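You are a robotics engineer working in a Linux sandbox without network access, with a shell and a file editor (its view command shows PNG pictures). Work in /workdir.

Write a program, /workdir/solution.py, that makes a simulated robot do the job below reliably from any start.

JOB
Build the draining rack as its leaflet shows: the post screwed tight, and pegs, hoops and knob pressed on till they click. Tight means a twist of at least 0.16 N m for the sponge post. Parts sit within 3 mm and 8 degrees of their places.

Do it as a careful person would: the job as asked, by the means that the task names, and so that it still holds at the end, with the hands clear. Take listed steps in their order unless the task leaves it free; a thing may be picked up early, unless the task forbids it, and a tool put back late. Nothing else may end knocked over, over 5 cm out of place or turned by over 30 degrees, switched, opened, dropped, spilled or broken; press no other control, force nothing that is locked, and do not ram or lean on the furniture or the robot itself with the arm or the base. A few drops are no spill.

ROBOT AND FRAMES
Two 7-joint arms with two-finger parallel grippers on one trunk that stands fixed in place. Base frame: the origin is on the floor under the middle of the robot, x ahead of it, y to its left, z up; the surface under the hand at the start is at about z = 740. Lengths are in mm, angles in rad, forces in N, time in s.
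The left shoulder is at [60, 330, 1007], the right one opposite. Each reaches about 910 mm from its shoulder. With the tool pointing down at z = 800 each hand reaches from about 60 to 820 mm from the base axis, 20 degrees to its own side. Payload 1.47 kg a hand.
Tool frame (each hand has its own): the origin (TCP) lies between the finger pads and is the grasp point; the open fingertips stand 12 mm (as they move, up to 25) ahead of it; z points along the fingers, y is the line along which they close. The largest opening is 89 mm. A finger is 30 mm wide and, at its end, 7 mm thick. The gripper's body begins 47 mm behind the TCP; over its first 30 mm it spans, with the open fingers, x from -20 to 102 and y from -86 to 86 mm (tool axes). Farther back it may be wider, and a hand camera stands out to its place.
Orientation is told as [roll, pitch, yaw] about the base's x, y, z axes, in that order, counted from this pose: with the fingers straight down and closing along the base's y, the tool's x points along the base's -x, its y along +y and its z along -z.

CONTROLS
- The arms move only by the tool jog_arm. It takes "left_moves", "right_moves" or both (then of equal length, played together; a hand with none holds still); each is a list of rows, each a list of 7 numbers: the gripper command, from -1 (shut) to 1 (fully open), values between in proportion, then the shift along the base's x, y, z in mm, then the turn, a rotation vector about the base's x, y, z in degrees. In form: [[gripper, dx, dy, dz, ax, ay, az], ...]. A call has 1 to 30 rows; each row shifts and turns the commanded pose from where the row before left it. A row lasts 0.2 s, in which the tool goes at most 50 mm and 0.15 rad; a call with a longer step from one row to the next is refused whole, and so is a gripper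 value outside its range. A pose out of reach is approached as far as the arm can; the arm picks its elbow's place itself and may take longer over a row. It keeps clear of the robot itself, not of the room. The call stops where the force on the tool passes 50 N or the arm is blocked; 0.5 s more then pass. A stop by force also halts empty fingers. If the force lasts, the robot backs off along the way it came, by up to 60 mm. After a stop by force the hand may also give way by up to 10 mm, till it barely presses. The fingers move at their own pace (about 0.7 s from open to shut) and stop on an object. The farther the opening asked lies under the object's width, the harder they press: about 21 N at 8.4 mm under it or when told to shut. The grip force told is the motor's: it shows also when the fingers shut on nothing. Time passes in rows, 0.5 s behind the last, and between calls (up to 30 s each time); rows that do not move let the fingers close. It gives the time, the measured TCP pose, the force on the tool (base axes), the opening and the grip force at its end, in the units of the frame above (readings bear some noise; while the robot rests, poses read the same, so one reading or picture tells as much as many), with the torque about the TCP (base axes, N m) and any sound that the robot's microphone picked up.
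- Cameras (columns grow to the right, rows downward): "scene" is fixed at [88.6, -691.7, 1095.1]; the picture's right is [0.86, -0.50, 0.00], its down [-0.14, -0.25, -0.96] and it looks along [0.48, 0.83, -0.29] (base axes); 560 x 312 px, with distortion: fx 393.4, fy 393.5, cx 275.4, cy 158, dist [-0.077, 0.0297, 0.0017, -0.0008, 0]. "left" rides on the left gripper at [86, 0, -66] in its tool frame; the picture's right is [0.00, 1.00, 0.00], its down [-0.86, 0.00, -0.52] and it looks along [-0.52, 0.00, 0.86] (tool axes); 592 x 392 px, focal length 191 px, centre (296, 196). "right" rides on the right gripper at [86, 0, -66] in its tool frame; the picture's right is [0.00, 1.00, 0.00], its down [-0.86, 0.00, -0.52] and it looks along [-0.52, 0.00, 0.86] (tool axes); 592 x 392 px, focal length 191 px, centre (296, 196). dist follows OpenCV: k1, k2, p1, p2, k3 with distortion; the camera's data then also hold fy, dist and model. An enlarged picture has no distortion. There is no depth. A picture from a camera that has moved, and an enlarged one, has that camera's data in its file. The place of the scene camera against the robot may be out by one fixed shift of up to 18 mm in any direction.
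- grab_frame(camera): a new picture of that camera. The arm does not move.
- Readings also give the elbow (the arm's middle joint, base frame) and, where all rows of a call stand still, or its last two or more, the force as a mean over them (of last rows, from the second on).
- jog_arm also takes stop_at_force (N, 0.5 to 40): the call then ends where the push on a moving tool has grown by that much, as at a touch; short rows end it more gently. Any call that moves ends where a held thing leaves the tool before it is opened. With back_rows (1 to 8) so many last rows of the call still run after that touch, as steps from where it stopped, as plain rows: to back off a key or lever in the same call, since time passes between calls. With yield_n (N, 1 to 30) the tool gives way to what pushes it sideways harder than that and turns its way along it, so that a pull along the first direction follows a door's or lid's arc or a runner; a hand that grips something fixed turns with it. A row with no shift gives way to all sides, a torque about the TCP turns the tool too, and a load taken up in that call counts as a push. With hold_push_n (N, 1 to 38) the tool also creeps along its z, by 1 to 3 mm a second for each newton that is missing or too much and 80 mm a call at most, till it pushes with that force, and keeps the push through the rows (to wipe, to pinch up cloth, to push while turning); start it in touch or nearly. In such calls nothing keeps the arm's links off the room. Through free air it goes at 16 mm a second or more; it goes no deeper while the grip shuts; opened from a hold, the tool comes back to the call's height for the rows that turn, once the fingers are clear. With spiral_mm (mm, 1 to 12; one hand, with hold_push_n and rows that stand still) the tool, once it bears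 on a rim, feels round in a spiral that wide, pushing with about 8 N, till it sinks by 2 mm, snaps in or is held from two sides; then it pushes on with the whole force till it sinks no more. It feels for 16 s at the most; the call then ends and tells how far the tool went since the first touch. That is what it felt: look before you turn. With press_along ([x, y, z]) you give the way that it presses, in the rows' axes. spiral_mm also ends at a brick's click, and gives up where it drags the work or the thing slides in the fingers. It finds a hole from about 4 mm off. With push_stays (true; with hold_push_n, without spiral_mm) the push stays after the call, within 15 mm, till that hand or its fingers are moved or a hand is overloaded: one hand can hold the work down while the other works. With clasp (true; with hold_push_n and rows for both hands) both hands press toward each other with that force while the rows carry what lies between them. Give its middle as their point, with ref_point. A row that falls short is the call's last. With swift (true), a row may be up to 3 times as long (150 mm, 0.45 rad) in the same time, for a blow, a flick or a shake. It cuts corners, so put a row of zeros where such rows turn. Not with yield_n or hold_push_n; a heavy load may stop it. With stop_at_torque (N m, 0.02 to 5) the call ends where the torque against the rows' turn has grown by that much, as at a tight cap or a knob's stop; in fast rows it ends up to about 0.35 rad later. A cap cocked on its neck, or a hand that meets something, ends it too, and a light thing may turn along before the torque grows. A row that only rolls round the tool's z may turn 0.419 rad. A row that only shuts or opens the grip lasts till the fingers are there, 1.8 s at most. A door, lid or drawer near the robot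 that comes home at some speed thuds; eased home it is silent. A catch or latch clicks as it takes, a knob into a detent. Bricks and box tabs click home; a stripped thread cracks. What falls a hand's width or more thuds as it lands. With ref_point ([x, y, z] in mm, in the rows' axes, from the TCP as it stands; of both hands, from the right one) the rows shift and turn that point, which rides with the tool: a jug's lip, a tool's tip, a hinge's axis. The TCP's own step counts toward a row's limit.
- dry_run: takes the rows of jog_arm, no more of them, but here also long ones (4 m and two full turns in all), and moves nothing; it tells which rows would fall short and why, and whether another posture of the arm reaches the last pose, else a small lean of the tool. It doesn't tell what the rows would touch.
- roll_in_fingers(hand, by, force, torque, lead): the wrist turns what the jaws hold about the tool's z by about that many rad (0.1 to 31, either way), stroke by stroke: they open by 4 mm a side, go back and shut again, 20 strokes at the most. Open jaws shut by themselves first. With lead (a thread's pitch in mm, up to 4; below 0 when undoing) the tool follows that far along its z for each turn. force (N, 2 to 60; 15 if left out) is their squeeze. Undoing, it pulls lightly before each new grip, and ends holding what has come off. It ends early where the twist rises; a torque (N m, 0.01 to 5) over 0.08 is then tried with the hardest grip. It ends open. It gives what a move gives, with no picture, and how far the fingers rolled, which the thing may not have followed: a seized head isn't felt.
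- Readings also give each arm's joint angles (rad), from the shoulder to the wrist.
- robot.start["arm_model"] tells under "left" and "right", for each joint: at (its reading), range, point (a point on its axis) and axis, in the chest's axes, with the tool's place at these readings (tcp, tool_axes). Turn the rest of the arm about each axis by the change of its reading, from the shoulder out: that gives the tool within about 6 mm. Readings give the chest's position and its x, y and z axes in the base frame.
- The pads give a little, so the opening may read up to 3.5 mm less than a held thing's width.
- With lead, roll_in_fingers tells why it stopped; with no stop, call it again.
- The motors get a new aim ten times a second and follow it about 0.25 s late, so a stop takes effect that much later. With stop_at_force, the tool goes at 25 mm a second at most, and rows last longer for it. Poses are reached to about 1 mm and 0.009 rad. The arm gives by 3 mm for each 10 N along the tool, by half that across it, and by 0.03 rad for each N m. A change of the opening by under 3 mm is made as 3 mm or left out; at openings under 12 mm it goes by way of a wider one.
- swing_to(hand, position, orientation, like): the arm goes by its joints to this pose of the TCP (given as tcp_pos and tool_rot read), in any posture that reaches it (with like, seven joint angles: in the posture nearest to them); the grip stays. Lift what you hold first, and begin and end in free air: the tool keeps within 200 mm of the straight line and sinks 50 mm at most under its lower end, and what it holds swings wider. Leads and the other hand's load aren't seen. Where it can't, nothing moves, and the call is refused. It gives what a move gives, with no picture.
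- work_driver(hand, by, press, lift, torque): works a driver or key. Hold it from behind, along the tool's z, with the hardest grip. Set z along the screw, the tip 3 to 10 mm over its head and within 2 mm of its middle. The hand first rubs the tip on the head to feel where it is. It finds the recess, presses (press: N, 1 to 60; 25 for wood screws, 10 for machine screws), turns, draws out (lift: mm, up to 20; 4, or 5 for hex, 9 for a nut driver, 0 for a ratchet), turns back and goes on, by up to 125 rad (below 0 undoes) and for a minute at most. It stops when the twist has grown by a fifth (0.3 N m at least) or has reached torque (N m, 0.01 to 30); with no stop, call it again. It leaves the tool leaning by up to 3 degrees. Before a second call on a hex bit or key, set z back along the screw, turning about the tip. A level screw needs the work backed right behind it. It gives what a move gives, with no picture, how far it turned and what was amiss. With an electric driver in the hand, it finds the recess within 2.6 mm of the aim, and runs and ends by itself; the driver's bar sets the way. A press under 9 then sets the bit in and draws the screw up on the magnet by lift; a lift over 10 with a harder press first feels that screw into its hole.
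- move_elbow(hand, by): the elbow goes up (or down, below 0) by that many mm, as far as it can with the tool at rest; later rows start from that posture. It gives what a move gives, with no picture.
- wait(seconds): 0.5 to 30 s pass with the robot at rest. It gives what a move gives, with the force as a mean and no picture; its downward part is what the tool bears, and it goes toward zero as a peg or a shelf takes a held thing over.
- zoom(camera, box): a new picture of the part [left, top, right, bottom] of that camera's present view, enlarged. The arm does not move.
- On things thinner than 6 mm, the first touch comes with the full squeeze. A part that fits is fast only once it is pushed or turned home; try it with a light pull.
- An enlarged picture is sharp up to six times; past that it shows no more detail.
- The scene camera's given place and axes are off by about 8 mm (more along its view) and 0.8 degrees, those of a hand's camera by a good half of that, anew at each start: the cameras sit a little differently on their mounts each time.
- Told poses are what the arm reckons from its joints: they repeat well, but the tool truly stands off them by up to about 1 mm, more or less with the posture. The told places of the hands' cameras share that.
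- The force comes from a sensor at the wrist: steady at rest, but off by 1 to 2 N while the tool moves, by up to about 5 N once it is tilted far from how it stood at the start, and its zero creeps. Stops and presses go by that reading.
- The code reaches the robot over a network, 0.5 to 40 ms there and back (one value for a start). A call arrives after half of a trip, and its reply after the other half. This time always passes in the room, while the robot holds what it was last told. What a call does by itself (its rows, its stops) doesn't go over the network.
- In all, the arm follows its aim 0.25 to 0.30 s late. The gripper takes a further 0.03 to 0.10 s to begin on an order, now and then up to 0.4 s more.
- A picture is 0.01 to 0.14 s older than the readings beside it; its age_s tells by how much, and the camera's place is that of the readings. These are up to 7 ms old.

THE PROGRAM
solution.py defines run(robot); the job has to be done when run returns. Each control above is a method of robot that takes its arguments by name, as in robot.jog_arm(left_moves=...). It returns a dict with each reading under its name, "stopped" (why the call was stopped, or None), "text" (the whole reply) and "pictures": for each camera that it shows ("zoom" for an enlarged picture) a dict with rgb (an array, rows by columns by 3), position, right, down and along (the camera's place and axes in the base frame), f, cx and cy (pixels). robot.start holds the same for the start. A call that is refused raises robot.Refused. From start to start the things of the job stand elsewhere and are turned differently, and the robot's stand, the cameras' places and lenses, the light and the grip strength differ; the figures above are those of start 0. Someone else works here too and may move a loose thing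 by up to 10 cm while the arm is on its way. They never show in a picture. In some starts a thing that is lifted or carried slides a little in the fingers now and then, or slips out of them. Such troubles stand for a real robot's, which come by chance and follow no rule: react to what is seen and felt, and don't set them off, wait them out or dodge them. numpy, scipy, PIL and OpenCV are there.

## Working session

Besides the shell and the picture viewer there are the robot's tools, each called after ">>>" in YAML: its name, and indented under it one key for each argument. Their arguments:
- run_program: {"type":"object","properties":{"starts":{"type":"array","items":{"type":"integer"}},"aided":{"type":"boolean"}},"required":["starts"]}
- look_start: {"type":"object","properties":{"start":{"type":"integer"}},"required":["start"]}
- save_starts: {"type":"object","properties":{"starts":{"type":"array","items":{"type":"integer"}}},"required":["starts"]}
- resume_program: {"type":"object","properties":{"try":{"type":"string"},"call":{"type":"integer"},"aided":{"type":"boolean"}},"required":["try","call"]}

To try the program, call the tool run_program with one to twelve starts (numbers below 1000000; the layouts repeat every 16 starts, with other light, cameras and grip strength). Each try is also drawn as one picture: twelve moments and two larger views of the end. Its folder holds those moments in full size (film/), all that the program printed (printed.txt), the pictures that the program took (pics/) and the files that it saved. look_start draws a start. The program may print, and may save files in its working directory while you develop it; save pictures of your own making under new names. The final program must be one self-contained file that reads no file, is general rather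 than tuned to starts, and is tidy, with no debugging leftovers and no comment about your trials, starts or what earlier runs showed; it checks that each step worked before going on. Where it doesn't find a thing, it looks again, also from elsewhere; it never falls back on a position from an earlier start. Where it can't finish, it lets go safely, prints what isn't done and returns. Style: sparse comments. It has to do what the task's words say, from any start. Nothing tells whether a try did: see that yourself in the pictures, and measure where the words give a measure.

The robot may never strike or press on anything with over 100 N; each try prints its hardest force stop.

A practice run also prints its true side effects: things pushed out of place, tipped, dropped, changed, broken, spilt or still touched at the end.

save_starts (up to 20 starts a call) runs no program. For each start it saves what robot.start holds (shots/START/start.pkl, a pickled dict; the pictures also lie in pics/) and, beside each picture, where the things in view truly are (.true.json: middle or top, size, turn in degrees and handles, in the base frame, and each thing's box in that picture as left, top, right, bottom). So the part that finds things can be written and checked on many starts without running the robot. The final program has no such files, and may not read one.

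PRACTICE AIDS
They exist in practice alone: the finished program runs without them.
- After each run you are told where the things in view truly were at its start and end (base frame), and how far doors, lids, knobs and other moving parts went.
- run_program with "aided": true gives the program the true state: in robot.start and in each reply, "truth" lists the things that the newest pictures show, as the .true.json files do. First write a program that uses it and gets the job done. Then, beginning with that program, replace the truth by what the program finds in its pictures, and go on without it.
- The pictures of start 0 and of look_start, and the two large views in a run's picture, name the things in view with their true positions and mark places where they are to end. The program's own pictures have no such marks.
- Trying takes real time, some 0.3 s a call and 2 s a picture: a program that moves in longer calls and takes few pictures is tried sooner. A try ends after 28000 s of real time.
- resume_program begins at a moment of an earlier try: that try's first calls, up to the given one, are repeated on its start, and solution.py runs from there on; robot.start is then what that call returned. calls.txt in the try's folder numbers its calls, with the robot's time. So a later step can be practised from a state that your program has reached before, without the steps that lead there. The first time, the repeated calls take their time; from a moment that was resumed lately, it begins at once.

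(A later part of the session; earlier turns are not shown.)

```bash
cd /workdir && sed -n 1,340p src/h_job.py
```

```text
# ---------------------------------------------------------------- the job

SURVEY = [(480, 15, 110, -470), (650, 25, 110, -470), (650, 25, 320, -300), (650, 25, 520, -110), (480, 15, 520, -110), (480, 15, 320, -300)]
TWIST = 0.25                # N m; the post is tight from 0.16 on
SLIDES = [np.array([(x, 0, z, 0, swing, 0) for x in (0, -7, 7) for z in (0, -6, -12, 6) for swing in swings])
          for swings in ((0, -0.15, 0.15), (-0.3, 0.3, -0.45, 0.45))]
POKES = [STILL] + [shift(*radius * spin(Z * angle)[0]) for radius, count in ((1.9, 6), (3.6, 12)) for angle in np.arange(count) * 2 * np.pi / count]


def overhead(x, y, lean=0.0, z=1000.0):
    return join(np.array([x, y, z, 0, -np.radians(lean), np.pi]))


def parking(arm):
    return overhead(310, 520 * arm.outward)


@lru_cache(None)
def part_skin(kind):
    return skin(kind.solids, 7)


class Job:
    def __init__(self, robot):
        readings = dict(robot.start)
        self.arms = [Arm(robot, readings, side) for side in ("left", "right")]
        self.planner = Planner(self.arms)
        self.base = self.leaflet = self.clutter = self.area = self.bounds = None
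        self.loose = []
        self.fitted = []        # seats that have their part
        self.fast = []          # seats whose part has clicked or is screwed tight
        self.lost = None        # a part that isn't where it was last known to be
        self.found = None       # the part that was last found by a search
        self.misses = []        # poses at which the fingers found nothing
        self.busy = None        # the arm at work
        self.move = None        # the move that it is making
        self.hold = None        # the pose, in its tool's frame, of the part that it holds

    # ------------------------------------------------------------ knowing where things are

    def rack(self):
        return [Part(seat.kind, self.base @ seat.pose) for seat in self.fitted]

    def fixtures(self):
        return [Part(BASE, self.base), self.leaflet]

    def things(self, *but):
        return self.fixtures() + self.rack() + [part for part in self.loose if part not in but]

    def terrain(self, *but):
        return Terrain(self.clutter, self.things(*but))

    def survey(self, z, nearer=0):
        self.park()
        views = []
        for x, lean, *sides in SURVEY:
            move_both(self.arms, [overhead(x - nearer, y, lean, z) for y in sides])
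            views += [arm.look() for arm in self.arms]
        move_both(self.arms, [parking(arm) for arm in self.arms])
        for arm in self.arms:
            arm.rest()
        return views

    def get_bearings(self):
        for z in (1000, 970, 1030):
            views = self.survey(z)
            for arm in self.arms:
                arm.white = table_colour([view for view in views if view.arm is arm])
            quality, base = find_base(views, (400, -400), (880, 400))
            if quality > 0.25:
                break
        else:
            raise Trouble("the base is not to be seen")
        seen = [calibrate(arm, [view for view in views if view.arm is arm], base) for arm in self.arms]
        self.base = frame(seen[0][:3, :3], (*np.mean(seen, 0)[:2, 3], TABLE))
        for arm, pose in zip(self.arms, seen):
            arm.stand = shift(*(self.base - pose)[:3, 3])
        self.leaflet = Part(LEAFLET, find_leaflet(views, self.base))
        self.bounds = self.base[:2, 3] - (310, 390), self.base[:2, 3] + (290, 530)
        for kind, count in KIT.items():
            self.loose += locate(kind, views, *self.bounds, self.things(), count, kind.tilts[:1], 0.7)
        self.area = np.array([self.base[:2, 3]] + [part.middle[:2] for part in self.loose])
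        self.clutter = clutter_map(views, self.things(), self.area[:, 0].min() - 20)

    def hover(self, spot, x=-20, y=0):
        """Brings a hand to where it sees a place from well above."""
        if self.hold is None:
            self.employ(self.busy if self.busy and spot[1] * self.busy.outward > -150 else self.arms[int(spot[1] < 0)], 89)
        self.travel(self.busy, overhead(np.clip(spot[0] + x, 300, 690), spot[1] + y, 25, 940))
        return self.busy

    def views_over(self, spot, points=None):
        """Three pictures of a place; enlarged ones, if points are given."""
        return [self.hover(spot, x, y).look(points, 30) for x, y in ((-20, -70), (-20, 70), (-120, 0))]

    def lose(self, part):
        self.loose.remove(part)
        self.lost = part

    def search(self):
        """Looks for the lost part, first round about and then all over the table, and closely at whatever might be it."""
        tall = self.clutter * (self.clutter > 40)       # what is lower may be the part itself, overlooked at first
        spot, ground, others = self.lost.middle[:2], Terrain(tall, self.fixtures()), self.things()[1:]
        best, found = 0, None
        for nearer, enough in ((None, 1.55), (0, 1.25), (150, 1.1)):
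            views = self.views_over(spot) if nearer is None else self.survey(985, nearer)
            low, high = (spot - 190, spot + 190) if nearer is None else np.add(self.bounds, [[-100], [100]])
            tried = []
            for score, guess in candidates(self.lost, views, low, high, others, ground):
                if best < 1.55 and score > 0.6 and len(tried) < 4 and not any(near(guess, pose, 40, 181) for pose in tried):
                    tried.append(guess.pose)
                    middle = guess.middle[:2]
                    close = self.views_over(middle, np.vstack(guess.solids))
                    score, part = candidates(guess, close, middle - 60, middle + 60, others, ground)[0]
                    score -= 0.4 * sum(near(part, pose, 20, 181) for pose in self.misses)
                    if score > best:
                        best, found = score, part
            if best > enough:
                self.lost, self.found = None, found
                self.loose.append(found)
                self.clutter = np.where(Terrain(0 * tall, [found]).grown[15] > 0, tall, self.clutter)
                return
        raise Trouble(f"the {self.lost.kind.name} is nowhere to be seen")

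    def sight_part(self, arm, part):
        """Corrects a loose part's pose by a close look."""
        view = arm.look(np.vstack(part.solids), 25)
        hidden = screens([view], part, self.things(part))
        pose, quality = refine(part, [view], hidden)
        if quality < (0.15 if part is self.found else 0.35):
            return False
        part.pose = pose
        if part is self.found and right_way(part, view, hidden[0]) < -0.4:
            part.pose, self.found = pose @ part.kind.overturn, None
        if part.kind.marks and part.pose[2, 2] > 0.9:
            part.pose = true_turn(part, view, hidden[0])
            part.pose = refine(part, [view], hidden, (2, 1))[0]
        return True

    def sight_load(self, view):
        """Corrects the pose of the part in the hand, which may have slid along the pads or swung between them."""
        def hold(x):
            return self.hold @ centre @ nudge(x) @ inv(centre)

        kind, centre, hidden = self.move.part.kind, self.move.grip.centre, view.hand(body=False)
        eye = apply(inv(self.hold), LENS[:3, 3])
        looks = [(kind.solids, kind.colour, 0.08)] + [([face], "white", 0.15) for face in kind.faces if face[0, 2] < eye[2] - 25]
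        outlines = [Outline(view, solids, colour, lambda x: view.tool @ hold(x), hidden, error) for solids, colour, error in looks]
        spread = np.array([2.5, 0.4, 1.2, 0.08 if kind is HOOP else 0.008, 0.05, 0.008])
        x, quality = fit(outlines, spread, (5, 3, 2, 1))
        for slides in SLIDES:
            if quality < 0.8:
                fits = [fit(outlines, spread * (2, 1, 4, 1, 3, 1), (5, 3, 2, 1), slide) for slide in slides]
                fits = [(x, quality)] + [(y, share - 0.1 - 0.01 * norm(y / spread)) for y, share in fits]
                x, quality = max(fits, key=lambda result: result[1])
        if quality > 0.3:
            self.hold = hold(x)
        return quality > 0.3

    def sight_rack(self, view, reaches=(4, 2, 1)):
        """Corrects the base's pose by its studs, its ring and the parts on it; gives the share of them that agree, if it is enough."""
        def place(x):
            return self.base @ nudge([*x[:3], 0, 0, x[3]])

        load = [] if self.hold is None else [Part(self.move.part.kind, view.tool @ self.hold)]
        rack = self.rack()
        close = load + rack + [part for part in self.loose if norm(part.middle - self.base[:3, 3]) < 300]
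        hidden = view.hand() | view.cover([solid for part in close for solid in part.solids], 1 + view.f / 150)
        outlines = [Outline(view, solids, "white", place, hidden, 0.08) for solids in (STUD_TOPS, RING_TOP)]
        for part, seat in zip(rack, self.fitted):
            hidden = screens([view], part, [other for other in close if other is not part])[0]
            outlines.append(Outline(view, placed(seat.pose, seat.kind.solids), seat.kind.colour, place, hidden, 0.2))
        x, quality = fit(outlines, (reaches[0], reaches[0], 0.7, 0.005 * reaches[0]), reaches)
        if quality < 0.35:
            return 0
        self.base = place(x)
        return quality

    def find_rack(self):
        """Finds the base again after it has been moved."""
        before, spot = self.base, self.base[:2, 3]
        views = self.views_over(spot)
        starts, fits = [before, follow_base(views, before, self.fitted)], [(0.7, before)]
        starts += [pose for pose in alike(BASE, find_base(views, spot - 130, spot + 130)[1]) if pose[:3, 0] @ before[:3, 0] > 0]
        for start in starts:
            self.base = start
            quality = sum(self.sight_rack(view, (8, 5, 3, 2)) for view in views)
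            fits.append((quality, self.base))
        quality, self.base = max(fits, key=lambda result: result[0])
        if self.base is before:
            raise Trouble("the base is not to be seen")

    def check_rack(self, arm, points, margin):
        """Corrects the base's pose by a close look at some points, or from farther off if that shows too little."""
        view, before, pose, opening = arm.look(points, margin), self.base, arm.pose, arm.asked
        if not self.sight_rack(view):
            self.find_rack()
            if norm(apply(self.base @ inv(before), points) - points, axis=1).max() > 5:
                raise Trouble("the base has moved")
            self.employ(arm, opening)
            self.travel(arm, pose)
        return view

    def sits(self, seat):
        """Whether a look shows the part in its seat."""
        arm, spot = self.busy, (self.base @ seat.pose)[:2, 3]
        if arm and norm(arm.pose[:2, 3] - spot) < 80:
            self.travel(arm, shift(z=25) @ arm.pose @ shift(z=-30), arm.pose)
        else:
            arm = self.hover(spot)
        view = self.check_rack(arm, apply(self.base @ seat.pose, np.vstack(seat.kind.solids)), 55)
        part = Part(seat.kind, self.base @ seat.pose)
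        others = [other for other in self.things() if norm((other.middle - part.middle)[:2]) > 3]
        solids = seat.kind.solids[-1:] if seat.kind is DIVIDER else seat.kind.solids
        outline = Outline(view, solids, seat.kind.colour, lambda x: shift(*x) @ part.pose, screens([view], part, others)[0])
        x, quality = fit([outline], (1, 1, 2), (3, 2, 1))
        if quality > 0.3 and norm(x) < 3:
            return True
        self.fitted.remove(seat)
        self.lost = part
        self.search()
        if near(self.found, part.pose, 4, 8):
            self.loose.remove(self.found)
            self.fitted.append(seat)
        return seat in self.fitted

    # ------------------------------------------------------------ getting about

    def route(self, arm, goal):
        """A path up, over whatever is in the way, and down to where the hand is still clear above a tool pose."""
        terrain = self.terrain()
        points = np.vstack(hand_skin(round(arm.opening), round(arm.asked if self.hold is None else arm.opening)))
        if self.hold is not None:
            points = np.vstack([points, apply(self.hold, part_skin(self.move.part.kind))])
        start, change = arm.course(goal)
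        way = start + change * np.linspace(0, 1, 4 * int(duration(change)) + 5)[:, None]
        poses = join(way)
        wrists = np.stack([arm.wrist(poses), arm.follow(poses[None], arm.read("joint angles"))[2][0]], 1)
        depth = np.maximum(terrain.depth(apply(poses, points), 22), terrain.depth(wrists, "wrist") + 45)
        top = way[:, 2] + np.maximum(depth + 15, 0)
        way[:, 2] = np.minimum(np.maximum.accumulate(top), np.maximum.accumulate(top[::-1])[::-1])
        reach = arm.wrist(join(way)) - arm.pivots[0]
        way[:, :2] -= 1.1 * unit(reach[:, :2]) * np.maximum(norm(reach, axis=1, keepdims=True) - STRETCH + 4, 0)
        return np.concatenate([paced([start, way[0]], 1.5), paced(way)[1:]])

    def travel(self, arm, *goals):
        """Takes the route to the first of some goals that the arm can get to."""
        stopped = "it would fall short"
        for goal in goals:
            path = self.route(arm, goal)
            if arm.reaches(path):
                stopped = arm.jog(arm.rows(path))
                self.check_load()
                if not stopped and norm((arm.pose - path[-1])[:3, 3]) < 12:
                    return
                break
        self.planner.failed.append((arm, goal))
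        raise Trouble(f"the {arm.side} hand did not get through ({stopped or 'it fell short'})")

    def rise(self):
        if self.busy:
            self.travel(self.busy, self.busy.pose)

    def park(self):
        if self.busy:
            self.rise()
            self.busy.asked = 89.0
            self.travel(self.busy, parking(self.busy))
            self.busy.rest()
        self.busy = None

    def employ(self, arm, opening):
        """Gets an empty hand ready, with the other one out of its way."""
        if self.busy is arm:
            self.rise()
        else:
            self.park()
        self.busy, arm.asked = arm, float(opening)

    def check_load(self):
        if self.hold is not None and self.busy.opening < min(0.5 * self.move.grip.width, 8):
            self.lost, self.hold = Part(self.move.part.kind, self.busy.pose @ self.hold), None
            raise Trouble(f"the {self.lost.kind.name} has slipped out of the fingers")

    # ------------------------------------------------------------ handling parts

    def rests(self, kind, terrain, tilts, avoid=()):
        spots = terrain.free_spots(self.area, self.base[:2, 3] - (170, 0), 3, avoid)
        return [shift(*spot) @ turn(Z, yaw) @ kind.rest(tilt) for spot in spots for tilt in tilts for yaw in kind.turns(tilt, 45)]

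    def plan(self, part, seat, detour, *without):
        terrain = self.terrain(part, *without)
        rests = self.rests(part.kind, terrain, part.kind.tilts[:2]) if detour else ()
        return self.planner.plan(part, terrain, self.busy, self.base @ seat.pose, rests)

    def clearing(self, spots, parts, possible):
        """A move that takes one of some parts away from some spots, where something is only possible without it."""
        def distance(part):
            return min(norm((part.middle - spot)[:2]) for spot in spots) - 2 * (part.middle[2] - TABLE)

        blocking = sorted(parts, key=distance)[:5]
        if not (blocking and possible(blocking)):
            return None
        for part in blocking[::-1]:
            others = [other for other in blocking if other is not part]
            if others and possible(others):
                blocking = others
        for part in blocking:
            terrain = self.terrain(part)
            move = self.planner.plan(part, terrain, self.busy, None, self.rests(part.kind, terrain, part.kind.tilts[:2], spots))
            move = move if np.isfinite(move.cost) else part.astray and self.planner.improvise(part, terrain)
            if move:
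                return move
        return None

    def choose(self, parts, seat):
        """The best next move for filling a seat. If every part for it is hemmed in: moving a neighbour, or any grip that fits."""
        for detour, most in ((False, 6), (True, 30)):
            move = min((self.plan(part, seat, detour) for part in parts), key=lambda move: move.cost)
            if move.cost < most:
                return move
        for part in parts:
            move = self.clearing([part.middle, (self.base @ seat.pose)[:3, 3]], [other for other in self.loose if other is not part],
                                 lambda without: self.plan(part, seat, True, *without).cost < 30)
            if move:
                return move
        return next(filter(None, (self.planner.improvise(part, self.terrain(part)) for part in parts)), None)

    def reach(self, things, tools, openings, *stages):
        """The best arm and tool pose for a motion among some things. A loose part that is in its way has to be moved first."""
        def best(without=()):
            terrain = Terrain(self.clutter, [thing for thing in things if thing not in without])
            with suppress(NoRoom):
                return self.planner.best(self.arms, tools, openings, terrain, *stages)

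        choice = best()
        if choice:
            return choice
        move = self.clearing([tools.reshape(-1, 4, 4)[:, :3, 3].mean(0)], self.loose, best)
        if move:
```

```bash
cd /workdir && sed -n 341,680p src/h_job.py
```

```text
            self.carry(move)
        raise NoRoom(f"the {move.part.kind.name} was in the way" if move else "there is no room for the hand")

    def make_room(self, part):
        """Rakes a part out of a place where it can't be gripped, or draws the base away from the leaflet."""
        ground = Terrain(self.clutter, [thing for thing in self.things(part) if thing.pose[2, 3] < TABLE + 50])
        stroke = self.planner.stroke(part, self.terrain(part), ground)
        offset = part.middle - self.base[:3, 3]
        if stroke and (offset[0] < 81 or norm(stroke[2]) > 30):
            arm, tool, way = stroke
            self.employ(arm, 0)
            self.planner.failed.append((arm, tool))
            self.travel(arm, tool)
            self.lose(part)
            if arm.move(tool, 15, stop_at_force=2):
                arm.move(shift(z=-1) @ arm.pose)
            arm.move(shift(*way) @ arm.pose, 12, stop_at_force=10)
            arm.move(shift(*-3 * unit(way) + 2 * Z) @ arm.pose)
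            self.find_rack()
        elif offset[0] > 0 and norm(offset) < 260 and self.base[0, 3] > self.leaflet.pose[0, 3] - 220:
            front = -np.sign(self.base[0, 1])
            self.draw([(x, 59 * front) for x in (-49, 0, 25, 50)], 45 * front * self.base[:3, 1], -1.5)
            self.lose(part)
        else:
            self.park()
            self.lose(part)
            raise Trouble(f"no {part.kind.name} is within reach")

    def draw(self, spots, way, lift):
        """Hooks the shut fingertips behind an edge of the base, this far over one of some spots on its floor, and draws it along."""
        before = self.base
        tools = np.array([alike(PEG, before @ shift(*spot, FLOOR)) for spot in spots]) @ FINGERTIPS[0]
        arm, tool = self.reach(self.things(), tools, (0,), shift(z=13), shift(*16 * unit(way) + 13 * Z))
        self.employ(arm, 0)
        self.travel(arm, shift(z=60) @ tool)
        if self.sight_rack(arm.look(apply(self.base, RING_TOP[0]), 130)):
            arm.move(shift(z=8) @ self.base @ inv(before) @ tool, stop_at_force=5)
            arm.lower(12, 2, 1)
            arm.move(shift(z=lift) @ arm.pose)
            arm.move(shift(*way + 14 * unit(way)) @ arm.pose, 12, stop_at_force=18)
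            arm.move(shift(*unit(way) * -5) @ arm.pose)
            self.base = shift(*way) @ self.base
        self.find_rack()

    def pick(self, move):
        """Takes the part, unless a close look shows that the move has to be planned anew."""
        arm, part, grip, expected = move.arm, move.part, move.grip, move.part.pose
        self.employ(arm, grip.gap)
        self.travel(arm, shift(z=40) @ move.pick @ shift(z=-50), shift(z=55) @ move.pick)
        if not self.sight_part(arm, part):
            self.lose(part)
            return False
        tool = part.pose @ inv(expected) @ move.pick
        if norm((tool - move.pick)[:3, 3]) > 6 or norm(turn_between(tool, move.pick)) > 0.12:
            return False
        self.travel(arm, tool @ BACK)
        self.planner.failed.append((arm, tool))
        end = tool if move.goal is None else move.goal @ grip.pose
        if not (np.isfinite(arm.strain(np.array([tool, end]), self.terrain(part), -np.inf)).all()
                and arm.reaches(np.concatenate([arm.line(tool), self.route(arm, end), [end]]))):
            self.planner.failed.append((arm, end))
            return False
        self.found = None
        if arm.move(tool @ BACK, 3, stop_at_force=7) or arm.move(tool, 3, stop_at_force=7):
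            raise Trouble(f"the fingers met something on the way to the {part.kind.name}")
        miss = (inv(arm.pose) @ tool)[:3, 3] * (1, 0, 1)
        arm.grip(0)
        if not -4.5 < arm.opening - grip.width < 3 + 0.3 * abs(grip.skew):
            self.misses += [part.pose] * (arm.opening < 1.5)
            self.lose(part)
            arm.grip(grip.gap)
            raise Trouble(f"the fingers did not shut on the {part.kind.name}")
        if part.astray and (arm.move(shift(z=3) @ arm.pose @ BACK, 5, stop_at_force=9) or arm.move(shift(z=45) @ arm.pose, 9, stop_at_force=9)):
            arm.grip(grip.gap)
            self.lose(part)
            raise Trouble(f"the {part.kind.name} is caught under something")
        self.planner.failed.pop()
        self.loose.remove(part)
        self.move, self.hold = move, shift(*miss) @ inv(grip.pose)
        return True

    def release(self, arm):
        self.check_load()
        arm.grip(max(self.move.grip.width + 14, arm.opening + 10))
        self.hold = None
        arm.move(arm.pose @ BACK)

    def put_down(self, arm, rest):
        kind = self.move.part.kind
        self.travel(arm, rest @ inv(self.hold))
        self.sight_load(arm.look(apply(arm.pose @ self.hold, part_skin(kind)), 25))
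        arm.move(shift(z=10) @ rest @ inv(self.hold), stop_at_force=7)
        arm.lower(20, 3)
        self.release(arm)
        self.loose.append(Part(kind, rest))

    def set_aside(self):
        """Puts what the hand holds on a free piece of table: the way it rests, or else the way it is held."""
        kind, terrain, grip = self.move.part.kind, self.terrain(), self.move.grip
        held = Part(kind, self.busy.pose @ self.hold)
        level = shift(*-held.middle[:2], TABLE - np.vstack(held.solids)[:, 2].min()) @ held.pose
        spots = terrain.free_spots(self.area, self.base[:2, 3] - (170, 0), 3)
        anyhow = np.array([shift(*spot, z) @ turn(Z, np.arange(0, 360, 30)) @ level for spot in spots for z in (0, 8)])
        for rests in (np.array([alike(kind, rest) for rest in self.rests(kind, terrain, kind.tilts)]), anyhow):
            with suppress(NoRoom):
                arm, tool = self.planner.best([self.busy], rests @ inv(self.hold), (grip.width, grip.gap), terrain, shift(z=3))
                self.put_down(arm, tool @ self.hold)
                if rests is anyhow:
                    self.lose(self.loose[-1])
                return
        raise Trouble(f"there is no place to put the {kind.name}")

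    def peek(self, arm, tool, seat):
        """Sights the rack from where a hand that is turned like this has a seat in the middle of its picture."""
        spot = apply(self.base @ seat.pose, seat.entry * Z)
        self.travel(arm, shift(*(spot - apply(tool @ LENS, 190 * Z))) @ tool, shift(z=50) @ tool)
        view = arm.look(spot[None], 80)
        if not self.sight_rack(view):
            return False
        for under in self.rack():
            if under.kind in (PEG, POST) and norm(under.pose[:2, 3] - spot[:2]) < 10:
                hidden = view.hand() | view.cover(placed(view.tool @ self.hold, seat.kind.solids), 3)
                pin = Outline(view, under.kind.solids[-1:], None, lambda x: shift(*x) @ under.pose, hidden)
                x, quality = fit([pin], (1.2, 1.2), (2.5, 1.5, 1))
                self.base = shift(*x * (quality > 0.5)) @ self.base
        return True

    def insert(self, arm, seat):
        """Brings the held part to its seat and feels its way in."""
        def aim(above=0.0):
            return shift(z=above) @ self.base @ seat.pose @ heading @ inv(self.hold)

        def height():
            self.check_load()
            return (arm.pose - aim() + self.base)[2, 3] - TABLE

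        def check_room():
            self.planner.best([arm], aim(1), (self.move.grip.width, self.move.grip.gap), self.terrain(), STILL)

        heading = inv(self.base @ seat.pose) @ self.move.goal
        if seat.kind is POST:
            self.travel(arm, aim(seat.entry + 10))
            before = arm.pose
            arm.jog(arm.rolls(2.6))
            heading = heading @ turn(Z, np.degrees(turn_between(before, arm.pose)[2]))
        for pokes in (7, 7, len(POKES)):
            if not self.peek(arm, aim(), seat):
                self.find_rack()
                check_room()
                self.peek(arm, aim(), seat)
            for _ in range(3):
                self.travel(arm, aim(seat.entry + 10))
                arm.move(aim(seat.entry + 10), stop_at_force=7)
                self.check_load()
                seen = self.sight_load(arm.look(apply(arm.pose @ self.hold, part_skin(seat.kind)), 15))
                if seat.kind is POST and not (seen and angle_between(aim()[:3, 2], -Z) < 4 and abs(self.hold[0, 3]) < 3):
                    raise Trouble("the post has shifted between the fingers")
                if norm((arm.pose - aim(seat.entry + 10))[:3, 3]) < 5:
                    break
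                check_room()
            for offset in POKES[:pokes]:
                for above in (6, 4):
                    arm.move(offset @ aim(seat.entry + above))
                arm.lower(seat.entry + 7, 2.5)
                touch = height()
                arm.bear(8, touch + 3)
                if height() < min(seat.entry - 3, 8.5) + 2.5 * (touch - height() > 3.5):
                    return
                arm.move(shift(z=seat.entry + 6 - height()) @ arm.pose)
            if not seen:
                break
        self.planner.failed.append((arm, aim()))
        raise Trouble(f"the {seat.kind.name} does not go onto its seat")

    def press(self, seat):
        """Presses a part home with the shut fingertips; tells whether it clicked."""
        def top():
            return self.base @ seat.pose @ shift(z=seat.kind.height)

        before = top()
        arm, tool = self.reach(self.things(), alike(PEG, before)[:, None] @ FINGERTIPS, (0,), shift(z=12))
        self.employ(arm, 0)
        self.travel(arm, shift(z=30) @ tool)
        self.check_rack(arm, apply(self.base @ seat.pose, part_skin(seat.kind)), 55)
        arm.move(shift(z=8) @ top() @ inv(before) @ tool, 2, stop_at_force=7)
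        arm.lower(14, 2.5)
        arm.bear(34, 12)
        return bool(arm.heard)

    # ------------------------------------------------------------ the post

    def draw_near(self, seat):
        """If no hand can get to a seat, even from its resting posture: hooks the ring and draws the base in."""
        place = self.base @ seat.pose
        offset = min(((arm.pivots[0] - place[:3, 3]) * (1, 1, 0) for arm in self.arms), key=norm)
        ways = [(arm, grip) for arm in self.arms for grip in GRIPS[seat.kind] if grip.fits]
        if norm(offset) < 640 or np.isfinite(self.planner.options(seat.kind, [place], self.terrain(*self.loose), ways)[0]).any():
            return False
        if self.busy:
            self.park()
        else:
            self.draw([RING], unit(offset) * max(norm(offset) - 676, 16), 1.2)
        return True

    def screw(self, arm):
        """Runs the post down its thread by rolling the wrist, with a fresh grip for each stroke."""
        for stroke in range(7):
            before = arm.twist(arm.pose[:3, 3])
            arm.jog(arm.rolls(-2.7), hold_push_n=5)
            self.check_load()
            place = arm.pose[:3, 3]
            if stroke == 6 or stroke > 2 and arm.twist(place) - before > 0.06:
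                return
            arm.grip(30)
            arm.move(shift(z=3) @ arm.pose)
            arm.jog(arm.rolls(2.7))
            arm.move(frame(arm.pose[:3, :3], place))
            arm.grip(0)

    def tighten(self, seat):
        """Turns the post by its knurled foot until the wrist feels the twist; tells whether it has."""
        shaft = Part(replace(POST, solids=POST.solids[2:]), self.base @ seat.pose)
        things = [thing for thing in self.things() if thing.kind is not POST] + [shaft]
        tools, middle = alike(POST, shaft.pose)[:, None] @ np.array([grip.pose for grip in FOOT_GRIPS]), shaft.pose[:3, 3]
        arm, tool = self.reach(things, tools, (30, 44), STILL, about(middle, -20), about(middle, -40))
        self.employ(arm, 44)
        self.travel(arm, shift(z=20) @ tool @ shift(z=-30), tool)
        self.check_rack(arm, np.vstack(shaft.solids), 55)
        tool, middle = self.base @ seat.pose @ inv(shaft.pose) @ tool, (self.base @ seat.pose)[:3, 3]
        self.travel(arm, tool)
        if arm.move(tool, stop_at_force=7):
            self.planner.failed.append((arm, tool))
            raise Trouble("the fingers met something on the way to the post's foot")
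        idle, twists = arm.twist(middle), [0.0, 0.0]
        arm.grip(0)
        while len(twists) < 20 and twists[-1] < TWIST:
            arm.move(about(middle, -2.2) @ arm.pose, 2)
            twists.append(arm.twist(middle) - idle)
        arm.grip(44)
        return twists[-1] > TWIST or np.mean(twists[-6:]) > 0.8 * TWIST

    # ------------------------------------------------------------ one step, and all of them

    def fill(self, seat):
        """Makes one move towards filling a seat."""
        parts = [part for part in self.loose if part.kind is seat.kind]
        if not parts:
            self.lost = Part(seat.kind, self.base)
            return
        if self.busy and self.busy.contorted:
            self.park()
        astray = [part for part in parts if part.astray]
        if not astray and self.draw_near(seat):
            return
        parts = astray or parts
        move = self.choose(parts, seat)
        if move:
            self.carry(move, seat)
        else:
            self.make_room(parts[0])

    def carry(self, move, seat=None):
        if self.pick(move):
            if move.final:
                self.mount(move.arm, seat)
            elif move.goal is None:
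                self.set_aside()
            else:
                self.put_down(move.arm, move.goal)

    def mount(self, arm, seat):
        self.insert(arm, seat)
        if seat.kind is POST:
            self.screw(arm)
        if seat.click and not arm.heard:
            arm.bear(26, 10)
        if seat.click and arm.heard:
            self.fast.append(seat)
        self.release(arm)
        self.fitted.append(seat)

    def do(self, seat):
        troubles, self.planner.failed = 0, []
        for _ in range(32):
            try:
                self.rise()
                if self.hold is not None:
                    self.set_aside()
                elif self.lost:
                    self.search()
                elif seat not in self.fitted:
                    self.fill(seat)
                elif not self.sits(seat):
                    self.fast = [other for other in self.fast if other is not seat]
                elif seat in self.fast or not (seat.click or seat.kind is POST):
                    return
                elif self.press(seat) if seat.click else self.tighten(seat):
                    self.fast.append(seat)
            except Trouble as trouble:
                print(f"{seat.kind.name}: {trouble}")
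                troubles += 1
                if troubles > 7:
                    break
        raise Trouble(f"the {seat.kind.name} could not be fitted")

    def let_go(self):
        """Ends with both hands empty and clear, whatever has happened."""
        for _ in range(3):
            try:
                if self.hold is not None:
                    self.set_aside()
                self.park()
                return
            except Trouble as trouble:
                print(f"While letting go: {trouble}")


def run(robot):
    job, todo = Job(robot), list(STEPS)
    try:
        job.get_bearings()
        while todo:
            job.do(todo[0])
            todo.pop(0)
        print("The rack is built.")
    except Exception as trouble:
        print(f"Stopped: {trouble}. Not done:", ", ".join(seat.kind.name for seat in todo))
    finally:
        job.let_go()
```

```bash
cd /workdir && cat src/e_find.py
```

```text
# ---------------------------------------------------------------- finding things

CELL = 4.0
UNSEEN = 0.4        # the share of a colour that is granted to what no view can see


def volume(views, colour, low, high, layers, hidden):
    """For each cell above a patch of table: how much the views show the colour there, and the weight of those that see it."""
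    size = tuple(int(n) for n in (np.subtract(high, low)[::-1] // CELL + 1))
    total = np.zeros((layers, size[1], size[0], 2), np.float32)
    for view, mask in zip(views, hidden):
        seen = np.float32(mask == 0)
        image = np.dstack([np.float32(view.shows(colour)) * seen, seen])
        lens = np.array([[view.f, 0, view.centre[0]], [0, view.f, view.centre[1]], [0, 0, 1]]) @ inv(view.pose)[:3]
        for layer in range(layers):
            plane = np.array([[0, CELL, low[0]], [CELL, 0, low[1]], [0, 0, TABLE + (layer + 0.5) * CELL], [0, 0, 1]])
            total[layer] += cv2.warpPerspective(image, lens @ plane, size, flags=cv2.INTER_LINEAR | cv2.WARP_INVERSE_MAP)
    return total[..., 0] / (total[..., 1] + 0.05), total[..., 1]


def probes(kind, tilt):
    """Points inside a part that rests on the table, and points on the table around it."""
    solids, shares = placed(kind.rest(tilt), kind.solids), (0.94, 0.8) if kind is BASE else (0.65, 0.3)
    inside, gap = np.vstack([s.mean(0) + share * (s[::len(s) // 10 * 2 + 1] - s.mean(0)) for s in solids for share in shares]), 9
    if kind.colour == "steel":      # it shows by its glints, which spread beyond it and which any sharp edge resembles
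        inside, gap = apply(kind.rest(tilt), core(kind)), 22
    print_ = np.zeros((400, 400), np.uint8)
    for solid in solids:
        if solid[:, 2].min() < TABLE + 20:
            cv2.fillConvexPoly(print_, cv2.convexHull(np.int32(solid[:, :2] + 200)), 1)
    around = cv2.findContours(cv2.dilate(print_, disc(gap)), cv2.RETR_EXTERNAL, cv2.CHAIN_APPROX_NONE)[0][0][:, 0] - 200
    around = around[::len(around) // 24]
    return inside, np.c_[around, np.full(len(around), TABLE + 5)]


def guesses(kind, tilts, views, hidden, low, high):
    """Poses at which the pictures show this kind's colour and shape, the best first."""
    margin = 170 if kind is BASE else 92
    low, high = np.subtract(low, margin), np.add(high, margin)
    layers = int(max(apply(kind.rest(tilt), np.vstack(kind.solids))[:, 2].max() for tilt in tilts) - TABLE) // int(CELL) + 2
    filled, _ = volume(views, kind.colour, low, high, layers, hidden)
    edge = int(margin // CELL)
    cells = np.argwhere(filled[:4, edge:-edge, edge:-edge].max(0) > 0.3) + edge
    found = []
    for tilt in tilts if len(cells) else ():
        shapes = probes(kind, tilt)
        poses = turn(Z, kind.turns(tilt, 4 if kind is BASE else 10))
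        scores = []
        for pose in poses:
            steps = [np.int32(np.round((apply(pose, points) - (0, 0, TABLE + CELL / 2)) / CELL)) for points in shapes]
            inside, around = (filled[s[:, 2].clip(0), cells[:, :1] + s[:, 0], cells[:, 1:] + s[:, 1]].mean(1) for s in steps)
            scores.append(inside - 0.8 * around)
        best, score = np.argmax(scores, 0), np.max(scores, 0)
        while score.max() > 0.25:
            k = score.argmax()
            found.append((score[k], shift(*(low + cells[k] * CELL)) @ poses[best[k]] @ kind.rest(tilt)))
            score[norm(cells - cells[k], axis=1) * CELL < (100 if kind is BASE else 18)] = 0
    return sorted(found, key=lambda guess: -guess[0])


def moved(pose, centre):
    """The pose as a function of a small shift and a turn about a centre."""
    return lambda x: shift(*centre) @ nudge(x) @ shift(*-centre) @ pose


def refine(part, views, hidden, reaches=(6, 4, 2, 1)):
    """The part's pose as its outline shows it, and the share of the outline that agrees."""
    place = moved(part.pose, part.middle)
    spread = (6, 6, 0, 0, 0, 0.15 if part.kind.folds or part.pose[2, 2] ** 2 < 0.9 else 0)
    x, quality = fit([Outline(view, part.kind.solids, part.kind.colour, place, mask) for view, mask in zip(views, hidden)],
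                     np.multiply((1.5, 1.5, 1, 0.05, 0.05, 0.05), len(views)) if part.askew else spread, reaches)
    return place(x), quality


def screens(views, part, others):
    """For each view, the pixels in which the hand or another part may hide this part's outline."""
    masks = []
    for view in views:
        eye = view.pose[:3, 3]
        front = [o for o in others if o.kind in KIT and (o.kind.colour == part.kind.colour or norm(o.middle - eye) < norm(part.middle - eye) + 10)]
        masks.append(view.hand() | view.cover([solid for other in front for solid in other.solids], 1 + view.f / 150))
    return masks


def overlap(a, b):
    corners = [np.vstack([s for s in part.solids])[:, :2] for part in (a, b)]
    return cv2.intersectConvexConvex(*(cv2.convexHull(np.float32(c)) for c in corners))[0] > 60


def in_sight(part, views):
    return np.mean([view.contains(view.project(part.middle)) for view in views])


def locate(kind, views, low, high, others, count, tilts, least):
    """Up to count parts of a kind that lie within a patch of table, apart from the other parts."""
    hidden = [view.hand() for view in views]
    fits = []
    for score, pose in guesses(kind, tilts, views, hidden, low, high):
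        part = Part(kind, pose)
        if len(fits) < 2 * count + 4 and not any(overlap(part, other) for other in others):
            part.pose, quality = refine(part, views, screens(views, part, others))
            fits.append((score + quality, part))
    found = []
    for score, part in sorted(fits, key=lambda pair: -pair[0] - 0.4 * in_sight(pair[1], views)):
        if score > least and not any(overlap(part, other) for other in others + found):
            found.append(part)
    return found[:count]


def colour_test(kind, views, others, ground):
    """A function that tells for points in space how much the views that see them show this kind's colour there."""
    images = []
    for view in views:
        image = view.shows(kind.colour)
        weight = 1.0 - view.hand()
        for other in others:
            if other.kind in KIT:
                weight *= np.where(view.cover(other.solids, 1), image * (other.kind.colour != kind.colour), 1)
        images.append(np.pad(np.float32(np.dstack([image * weight, weight]))[1:-1, 1:-1], ((1, 1), (1, 1), (0, 0))))

    def shown(points):
        colour, weight = np.moveaxis(sum(sample(image, view.project(points)) for view, image in zip(views, images)), -1, 0)
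        missing = np.maximum(3 - weight, 0)
        return (colour + UNSEEN * missing) / (weight + missing) - np.clip(ground.depth(points[..., None, :], 0) / 10 - 0.3, 0, 1)

    return shown


@lru_cache(None)
def core(kind):
    """Some points just under a part's surface."""
    points = np.vstack([0.85 * (skin([solid], 4) - solid.mean(0)) + solid.mean(0) for solid in kind.solids])
    return np.random.default_rng(0).permutation(points)[:120]


def strays(kind, shown, low, high):
    """Parts that may lie anyhow, on or against other things: random poses climb towards where the kind's colour is shown."""
    dice, middle = np.random.default_rng(0), core(kind).mean(0)
    points = core(kind) - middle
    slabs = np.moveaxis(np.mgrid[low[0]:high[0]:CELL, low[1]:high[1]:CELL, TABLE + 3:TABLE + 120:CELL], 0, -1)
    cells = np.vstack([slab[shown(slab) > 0.6] for slab in slabs])
    if not len(cells):
        return []
    rotations = Rotation.from_quat(dice.normal(size=(12000, 4))).as_matrix()
    poses = frame(rotations, dice.choice(cells, 12000) - (rotations @ dice.choice(points, 12000)[..., None])[..., 0])
    scores = shown(apply(poses, points)).mean(1)
    for count, size in zip(np.geomspace(1500, 150, 160), np.geomspace(5, 0.4, 160)):
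        best = np.argsort(-scores)[:int(count)]
        steps = size * dice.normal(size=(2, len(best), 3))
        tries = poses[best] @ frame(spin(steps[0] / norm(points, axis=1).max()), steps[1])
        score = shown(apply(tries, points)).mean(1)
        poses, scores = np.where((score > scores[best])[:, None, None], tries, poses[best]), np.maximum(score, scores[best])
    parts = []
    for pose in poses[np.argsort(-scores)] @ shift(*-middle):
        if len(parts) < 8 and not any(near(part, pose, 15, 30) for part in parts):
            parts.append(Part(kind, pose, True))
    return parts


def near(part, pose, distance, degrees):
    """Whether a part lies within this distance and angle of a pose, whatever its turn about its own axis."""
    return norm(part.middle - Part(part.kind, pose).middle) < distance and angle_between(part.pose[:3, 2], pose[:3, 2]) < degrees


def laid_flat(part, ground):
    """The part as it would rest on the table or on the base's floor, in the ways that are close to its pose."""
    for tilt in part.kind.tilts:
        ahead = part.pose[:, 2 if tilt % 180 else 0]
        rest = Part(part.kind, turn(Z, np.degrees(np.arctan2(ahead[1], ahead[0]))) @ part.kind.rest(tilt))
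        rest.pose = shift(*(part.middle - rest.middle)[:2], min(ground.top[ground.cells(part.middle)], FLOOR)) @ rest.pose
        if near(part, rest.pose, 15, 45):
            yield rest


def contrast(solids, pose, view, hidden):
    """How strongly a view shows edges along the outline of some solids."""
    outline = Outline(view, solids, None, lambda x: pose, hidden)
    outline.match(None, 0.5)
    return np.sum(np.sqrt(np.maximum(outline.strength, 0))) / (len(outline.strength) + 10)


def true_turn(part, view, hidden):
    """The part's pose, turned to where its marks lie on edges."""
    poses = part.pose @ turn(Z, wrap(part.kind.turns(0, 2), 360 / part.kind.folds))
    return max(poses, key=lambda pose: contrast(part.kind.marks, pose, view, hidden))


def right_way(part, view, hidden):
    """From -1 to 1: how much the end that faces the camera speaks for the part's lying this way round, and not the other."""
    for sign, pose in ((1, part.pose), (-1, part.pose @ part.kind.overturn)) if part.kind.ends else ():
        details, height, least = part.kind.ends
        if unit(apply(inv(pose), view.pose[:3, 3]) - height * Z)[2] * (1 if height else -1) > 0.35:
            pose, quality = refine(replace(part, pose=pose), [view], [hidden], (3, 2, 1))
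            shown = max(contrast(details, turned, view, hidden) for turned in pose @ turn(Z, part.kind.turns(0, 4)))
            return sign * np.clip(shown - least, -1, 1) * (quality > 0.4)
    return 0


def spill(part, view, hidden):
    """How much a view shows a part's colour well outside its outline."""
    outline = Outline(view, part.kind.solids, None, lambda x: part.pose, hidden)
    _, pixels, normals = outline.trace(None)
    return sample(np.float32(view.shows(part.kind.colour) * (hidden == 0)), pixels + 14 * outline.scale * normals).mean() if len(pixels) else 0


def rate(part, views, others):
    """Refines a part's pose and tells how well its outline, its surroundings and its ends agree with the views."""
    hidden = screens(views, part, others)
    part.pose = refine(part, views, hidden, (3, 2, 1))[0]
    return np.mean([refine(part, [view], [mask], (2, 1))[1] - 0.7 * spill(part, view, mask) + 0.1 * right_way(part, view, mask)
                    for view, mask in zip(views, hidden)])


def candidates(expected, views, low, high, others, ground):
    """Where a part may be, as expected or lying anyhow: scores up to about 2 and parts, the best first."""
    kind = expected.kind
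    shown = colour_test(kind, views, others, ground)
    parts = strays(kind, shown, low, high) + [Part(kind, expected.pose, True)]
    parts += [rest for part in parts for rest in laid_flat(part, ground)] + locate(kind, views, low, high, others, 3, kind.tilts, 0.5)
    if kind.ends:
        parts += [replace(part, pose=part.pose @ kind.overturn) for part in parts]
    scores, support = [], Terrain(ground.top, others)
    for part in parts:
        outline, points = rate(part, views, others), apply(part.pose, core(kind))
        doubt = 0.07 * part.askew + 0.3 * (1 - in_sight(part, views)) + 0.5 * ramp(-support.depth(points, 9), 10, 30)
        scores.append(outline + shown(points[None]).mean() - doubt)
    flat = [part.pose for part in parts if not part.askew]
    return sorted(((score, part) for score, part in zip(scores, parts) if not (part.askew and any(near(part, pose, 3.5, 10) for pose in flat))),
                  key=lambda pair: -pair[0])


def find_base(views, low, high):
    """The base's pose to within some millimetres; its ring and studs tell which way round it lies."""
    hidden = [view.hand() for view in views]
    fits = []
    for _, pose in guesses(BASE, (0,), views, hidden, low, high)[:3]:
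        for way in (0, 180):
            places, quality = [], 0
            for view, mask in zip(views, hidden):
                place = moved(pose @ turn(Z, way), pose[:3, 3])
                x, share = fit([Outline(view, [TRAY], "grey", place, mask), Outline(view, STUD_TOPS + RING_TOP, "white", place, mask)],
                               (10, 10, 0, 0, 0, 0.05), (14, 8, 4, 2))
                places.append(x)
                quality += share / len(views)
            fits.append((quality, place(np.median(places, 0))))
    return max(fits, key=lambda f: f[0], default=(0, shift(*np.mean([low, high], 0), TABLE)))


def follow_base(views, base, seats):
    """The pose, within a hand's width of an earlier one, at which the views show the colours of the base and of the parts on it."""
    inside, around = (points - TABLE * Z for points in probes(BASE, 0))
    tests = [("grey", inside, 1), ("grey", around, -1.5), ("grey", RING_TOP[0][:60:4] * (0.98, 0.98, 1), -0.7)]
    tests += [(seat.kind.colour, apply(seat.pose, core(seat.kind)[:16]), 0.25) for seat in seats if seat.kind.colour in HUES]
    images = {colour: [np.float32(np.where(view.hand(), UNSEEN, view.shows(colour))) for view in views]
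              for colour in {test[0] for test in tests}}
    dice, poses = np.random.default_rng(0), base[None]
    for size in (100, 25, 10, 4):
        x, y, angle = dice.uniform(-size, size, (3, 8000 if size > 50 else 3000))
        poses = shifts(np.c_[x, y, 0 * x]) @ dice.choice(poses, len(x)) @ turn(Z, angle / 4)
        score = sum(weight * sample(image, view.project(apply(poses, points))).mean(1)
                    for colour, points, weight in tests for view, image in zip(views, images[colour]))
        poses = poses[np.argsort(-score)[:10]]
    return poses[0]


def find_leaflet(views, base):
    """The leaflet leans behind the base: on its plane the prints in all views fall together."""
    across, up = np.meshgrid(np.arange(-270, 271, 3.0), np.arange(3, 130, 3.0))
    sheet = np.stack([up * np.sin(LEAFLET_LEAN), across, up * np.cos(LEAFLET_LEAN)], -1)
    images = [np.dstack([np.log(view.smooth.mean(2) + 10), np.float32(view.hand() == 0)]) for view in views]

    def agreement(pose):
        prints = []
        for view, image in zip(views, images):
            pixels = view.project(apply(pose, sheet))
            light, free = np.moveaxis(sample(image, pixels), 2, 0)
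            prints.append(np.tanh(10 * (light - cv2.GaussianBlur(light, (0, 0), 2))) * free * view.contains(pixels, 8))
        return (np.sum(prints, 0) ** 2 - np.sum(np.square(prints), 0)).mean(0)

    pose = shift(base[0, 3] + 125, base[1, 3], TABLE)
    for steps in ([shift(x) for x in range(-60, 121, 4)], turn(Z, np.arange(-8, 8.1)), [shift(x) for x in range(-6, 7, 2)]):
        pose = max((pose @ step for step in steps), key=lambda pose: agreement(pose).sum())
    columns = agreement(pose)
    columns = np.convolve(np.minimum(columns, np.median(columns) / 2), np.ones(131), "same")
    return pose @ shift(y=np.mean(across[0, columns > 0.985 * columns.max()]))


def calibrate(arm, views, base):
    """Finds how the camera sits on this hand, from the fingers and the base. Gives the base's pose as this arm sees it."""
    def seen_from(view, pose):
        return lambda x: view.pose @ inv(nudge(x[:6])) @ inv(view.pose) @ pose(x)

    def tray(x):
        return shift(*x[6:9]) @ base @ turn(Z, x[9])

    for reaches in ((12, 8, 5), (4, 3, 2, 1)):
        outlines = []
        for view in views:
            root = view.cover(placed(view.tool, [box((-20, 20), (-90, 90), (-60, fingertip(view.opening) - 33))]))
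            outlines += [Outline(view, finger_solids(view.opening), "black", seen_from(view, lambda x, tool=view.tool: tool), root, 0.2),
                         Outline(view, STUD_TOPS + RING_TOP, "white", seen_from(view, tray), None, 0.25)]
            if reaches[0] > 10:
                outlines.append(Outline(view, [TRAY], "grey", seen_from(view, tray), None, 1))
        x, _ = fit(outlines, [5] * 3 + [0.012] * 3 + [8, 8, 0.5, 2], reaches)
        base, arm.mount = tray(x), arm.mount @ nudge(x[:6])
    return base


def table_colour(views):
    spots = np.array([(x, y, TABLE) for x in range(450, 760, 10) for y in range(-300, 300, 10)])
    colours = np.vstack([sample(view.smooth, pixels[view.contains(pixels)])[:, 0] for view in views for pixels in [view.project(spots)]])
    order = np.argsort(colours.sum(1))
    return np.median(colours[order[int(0.55 * len(order)):int(0.9 * len(order))]], 0)
```

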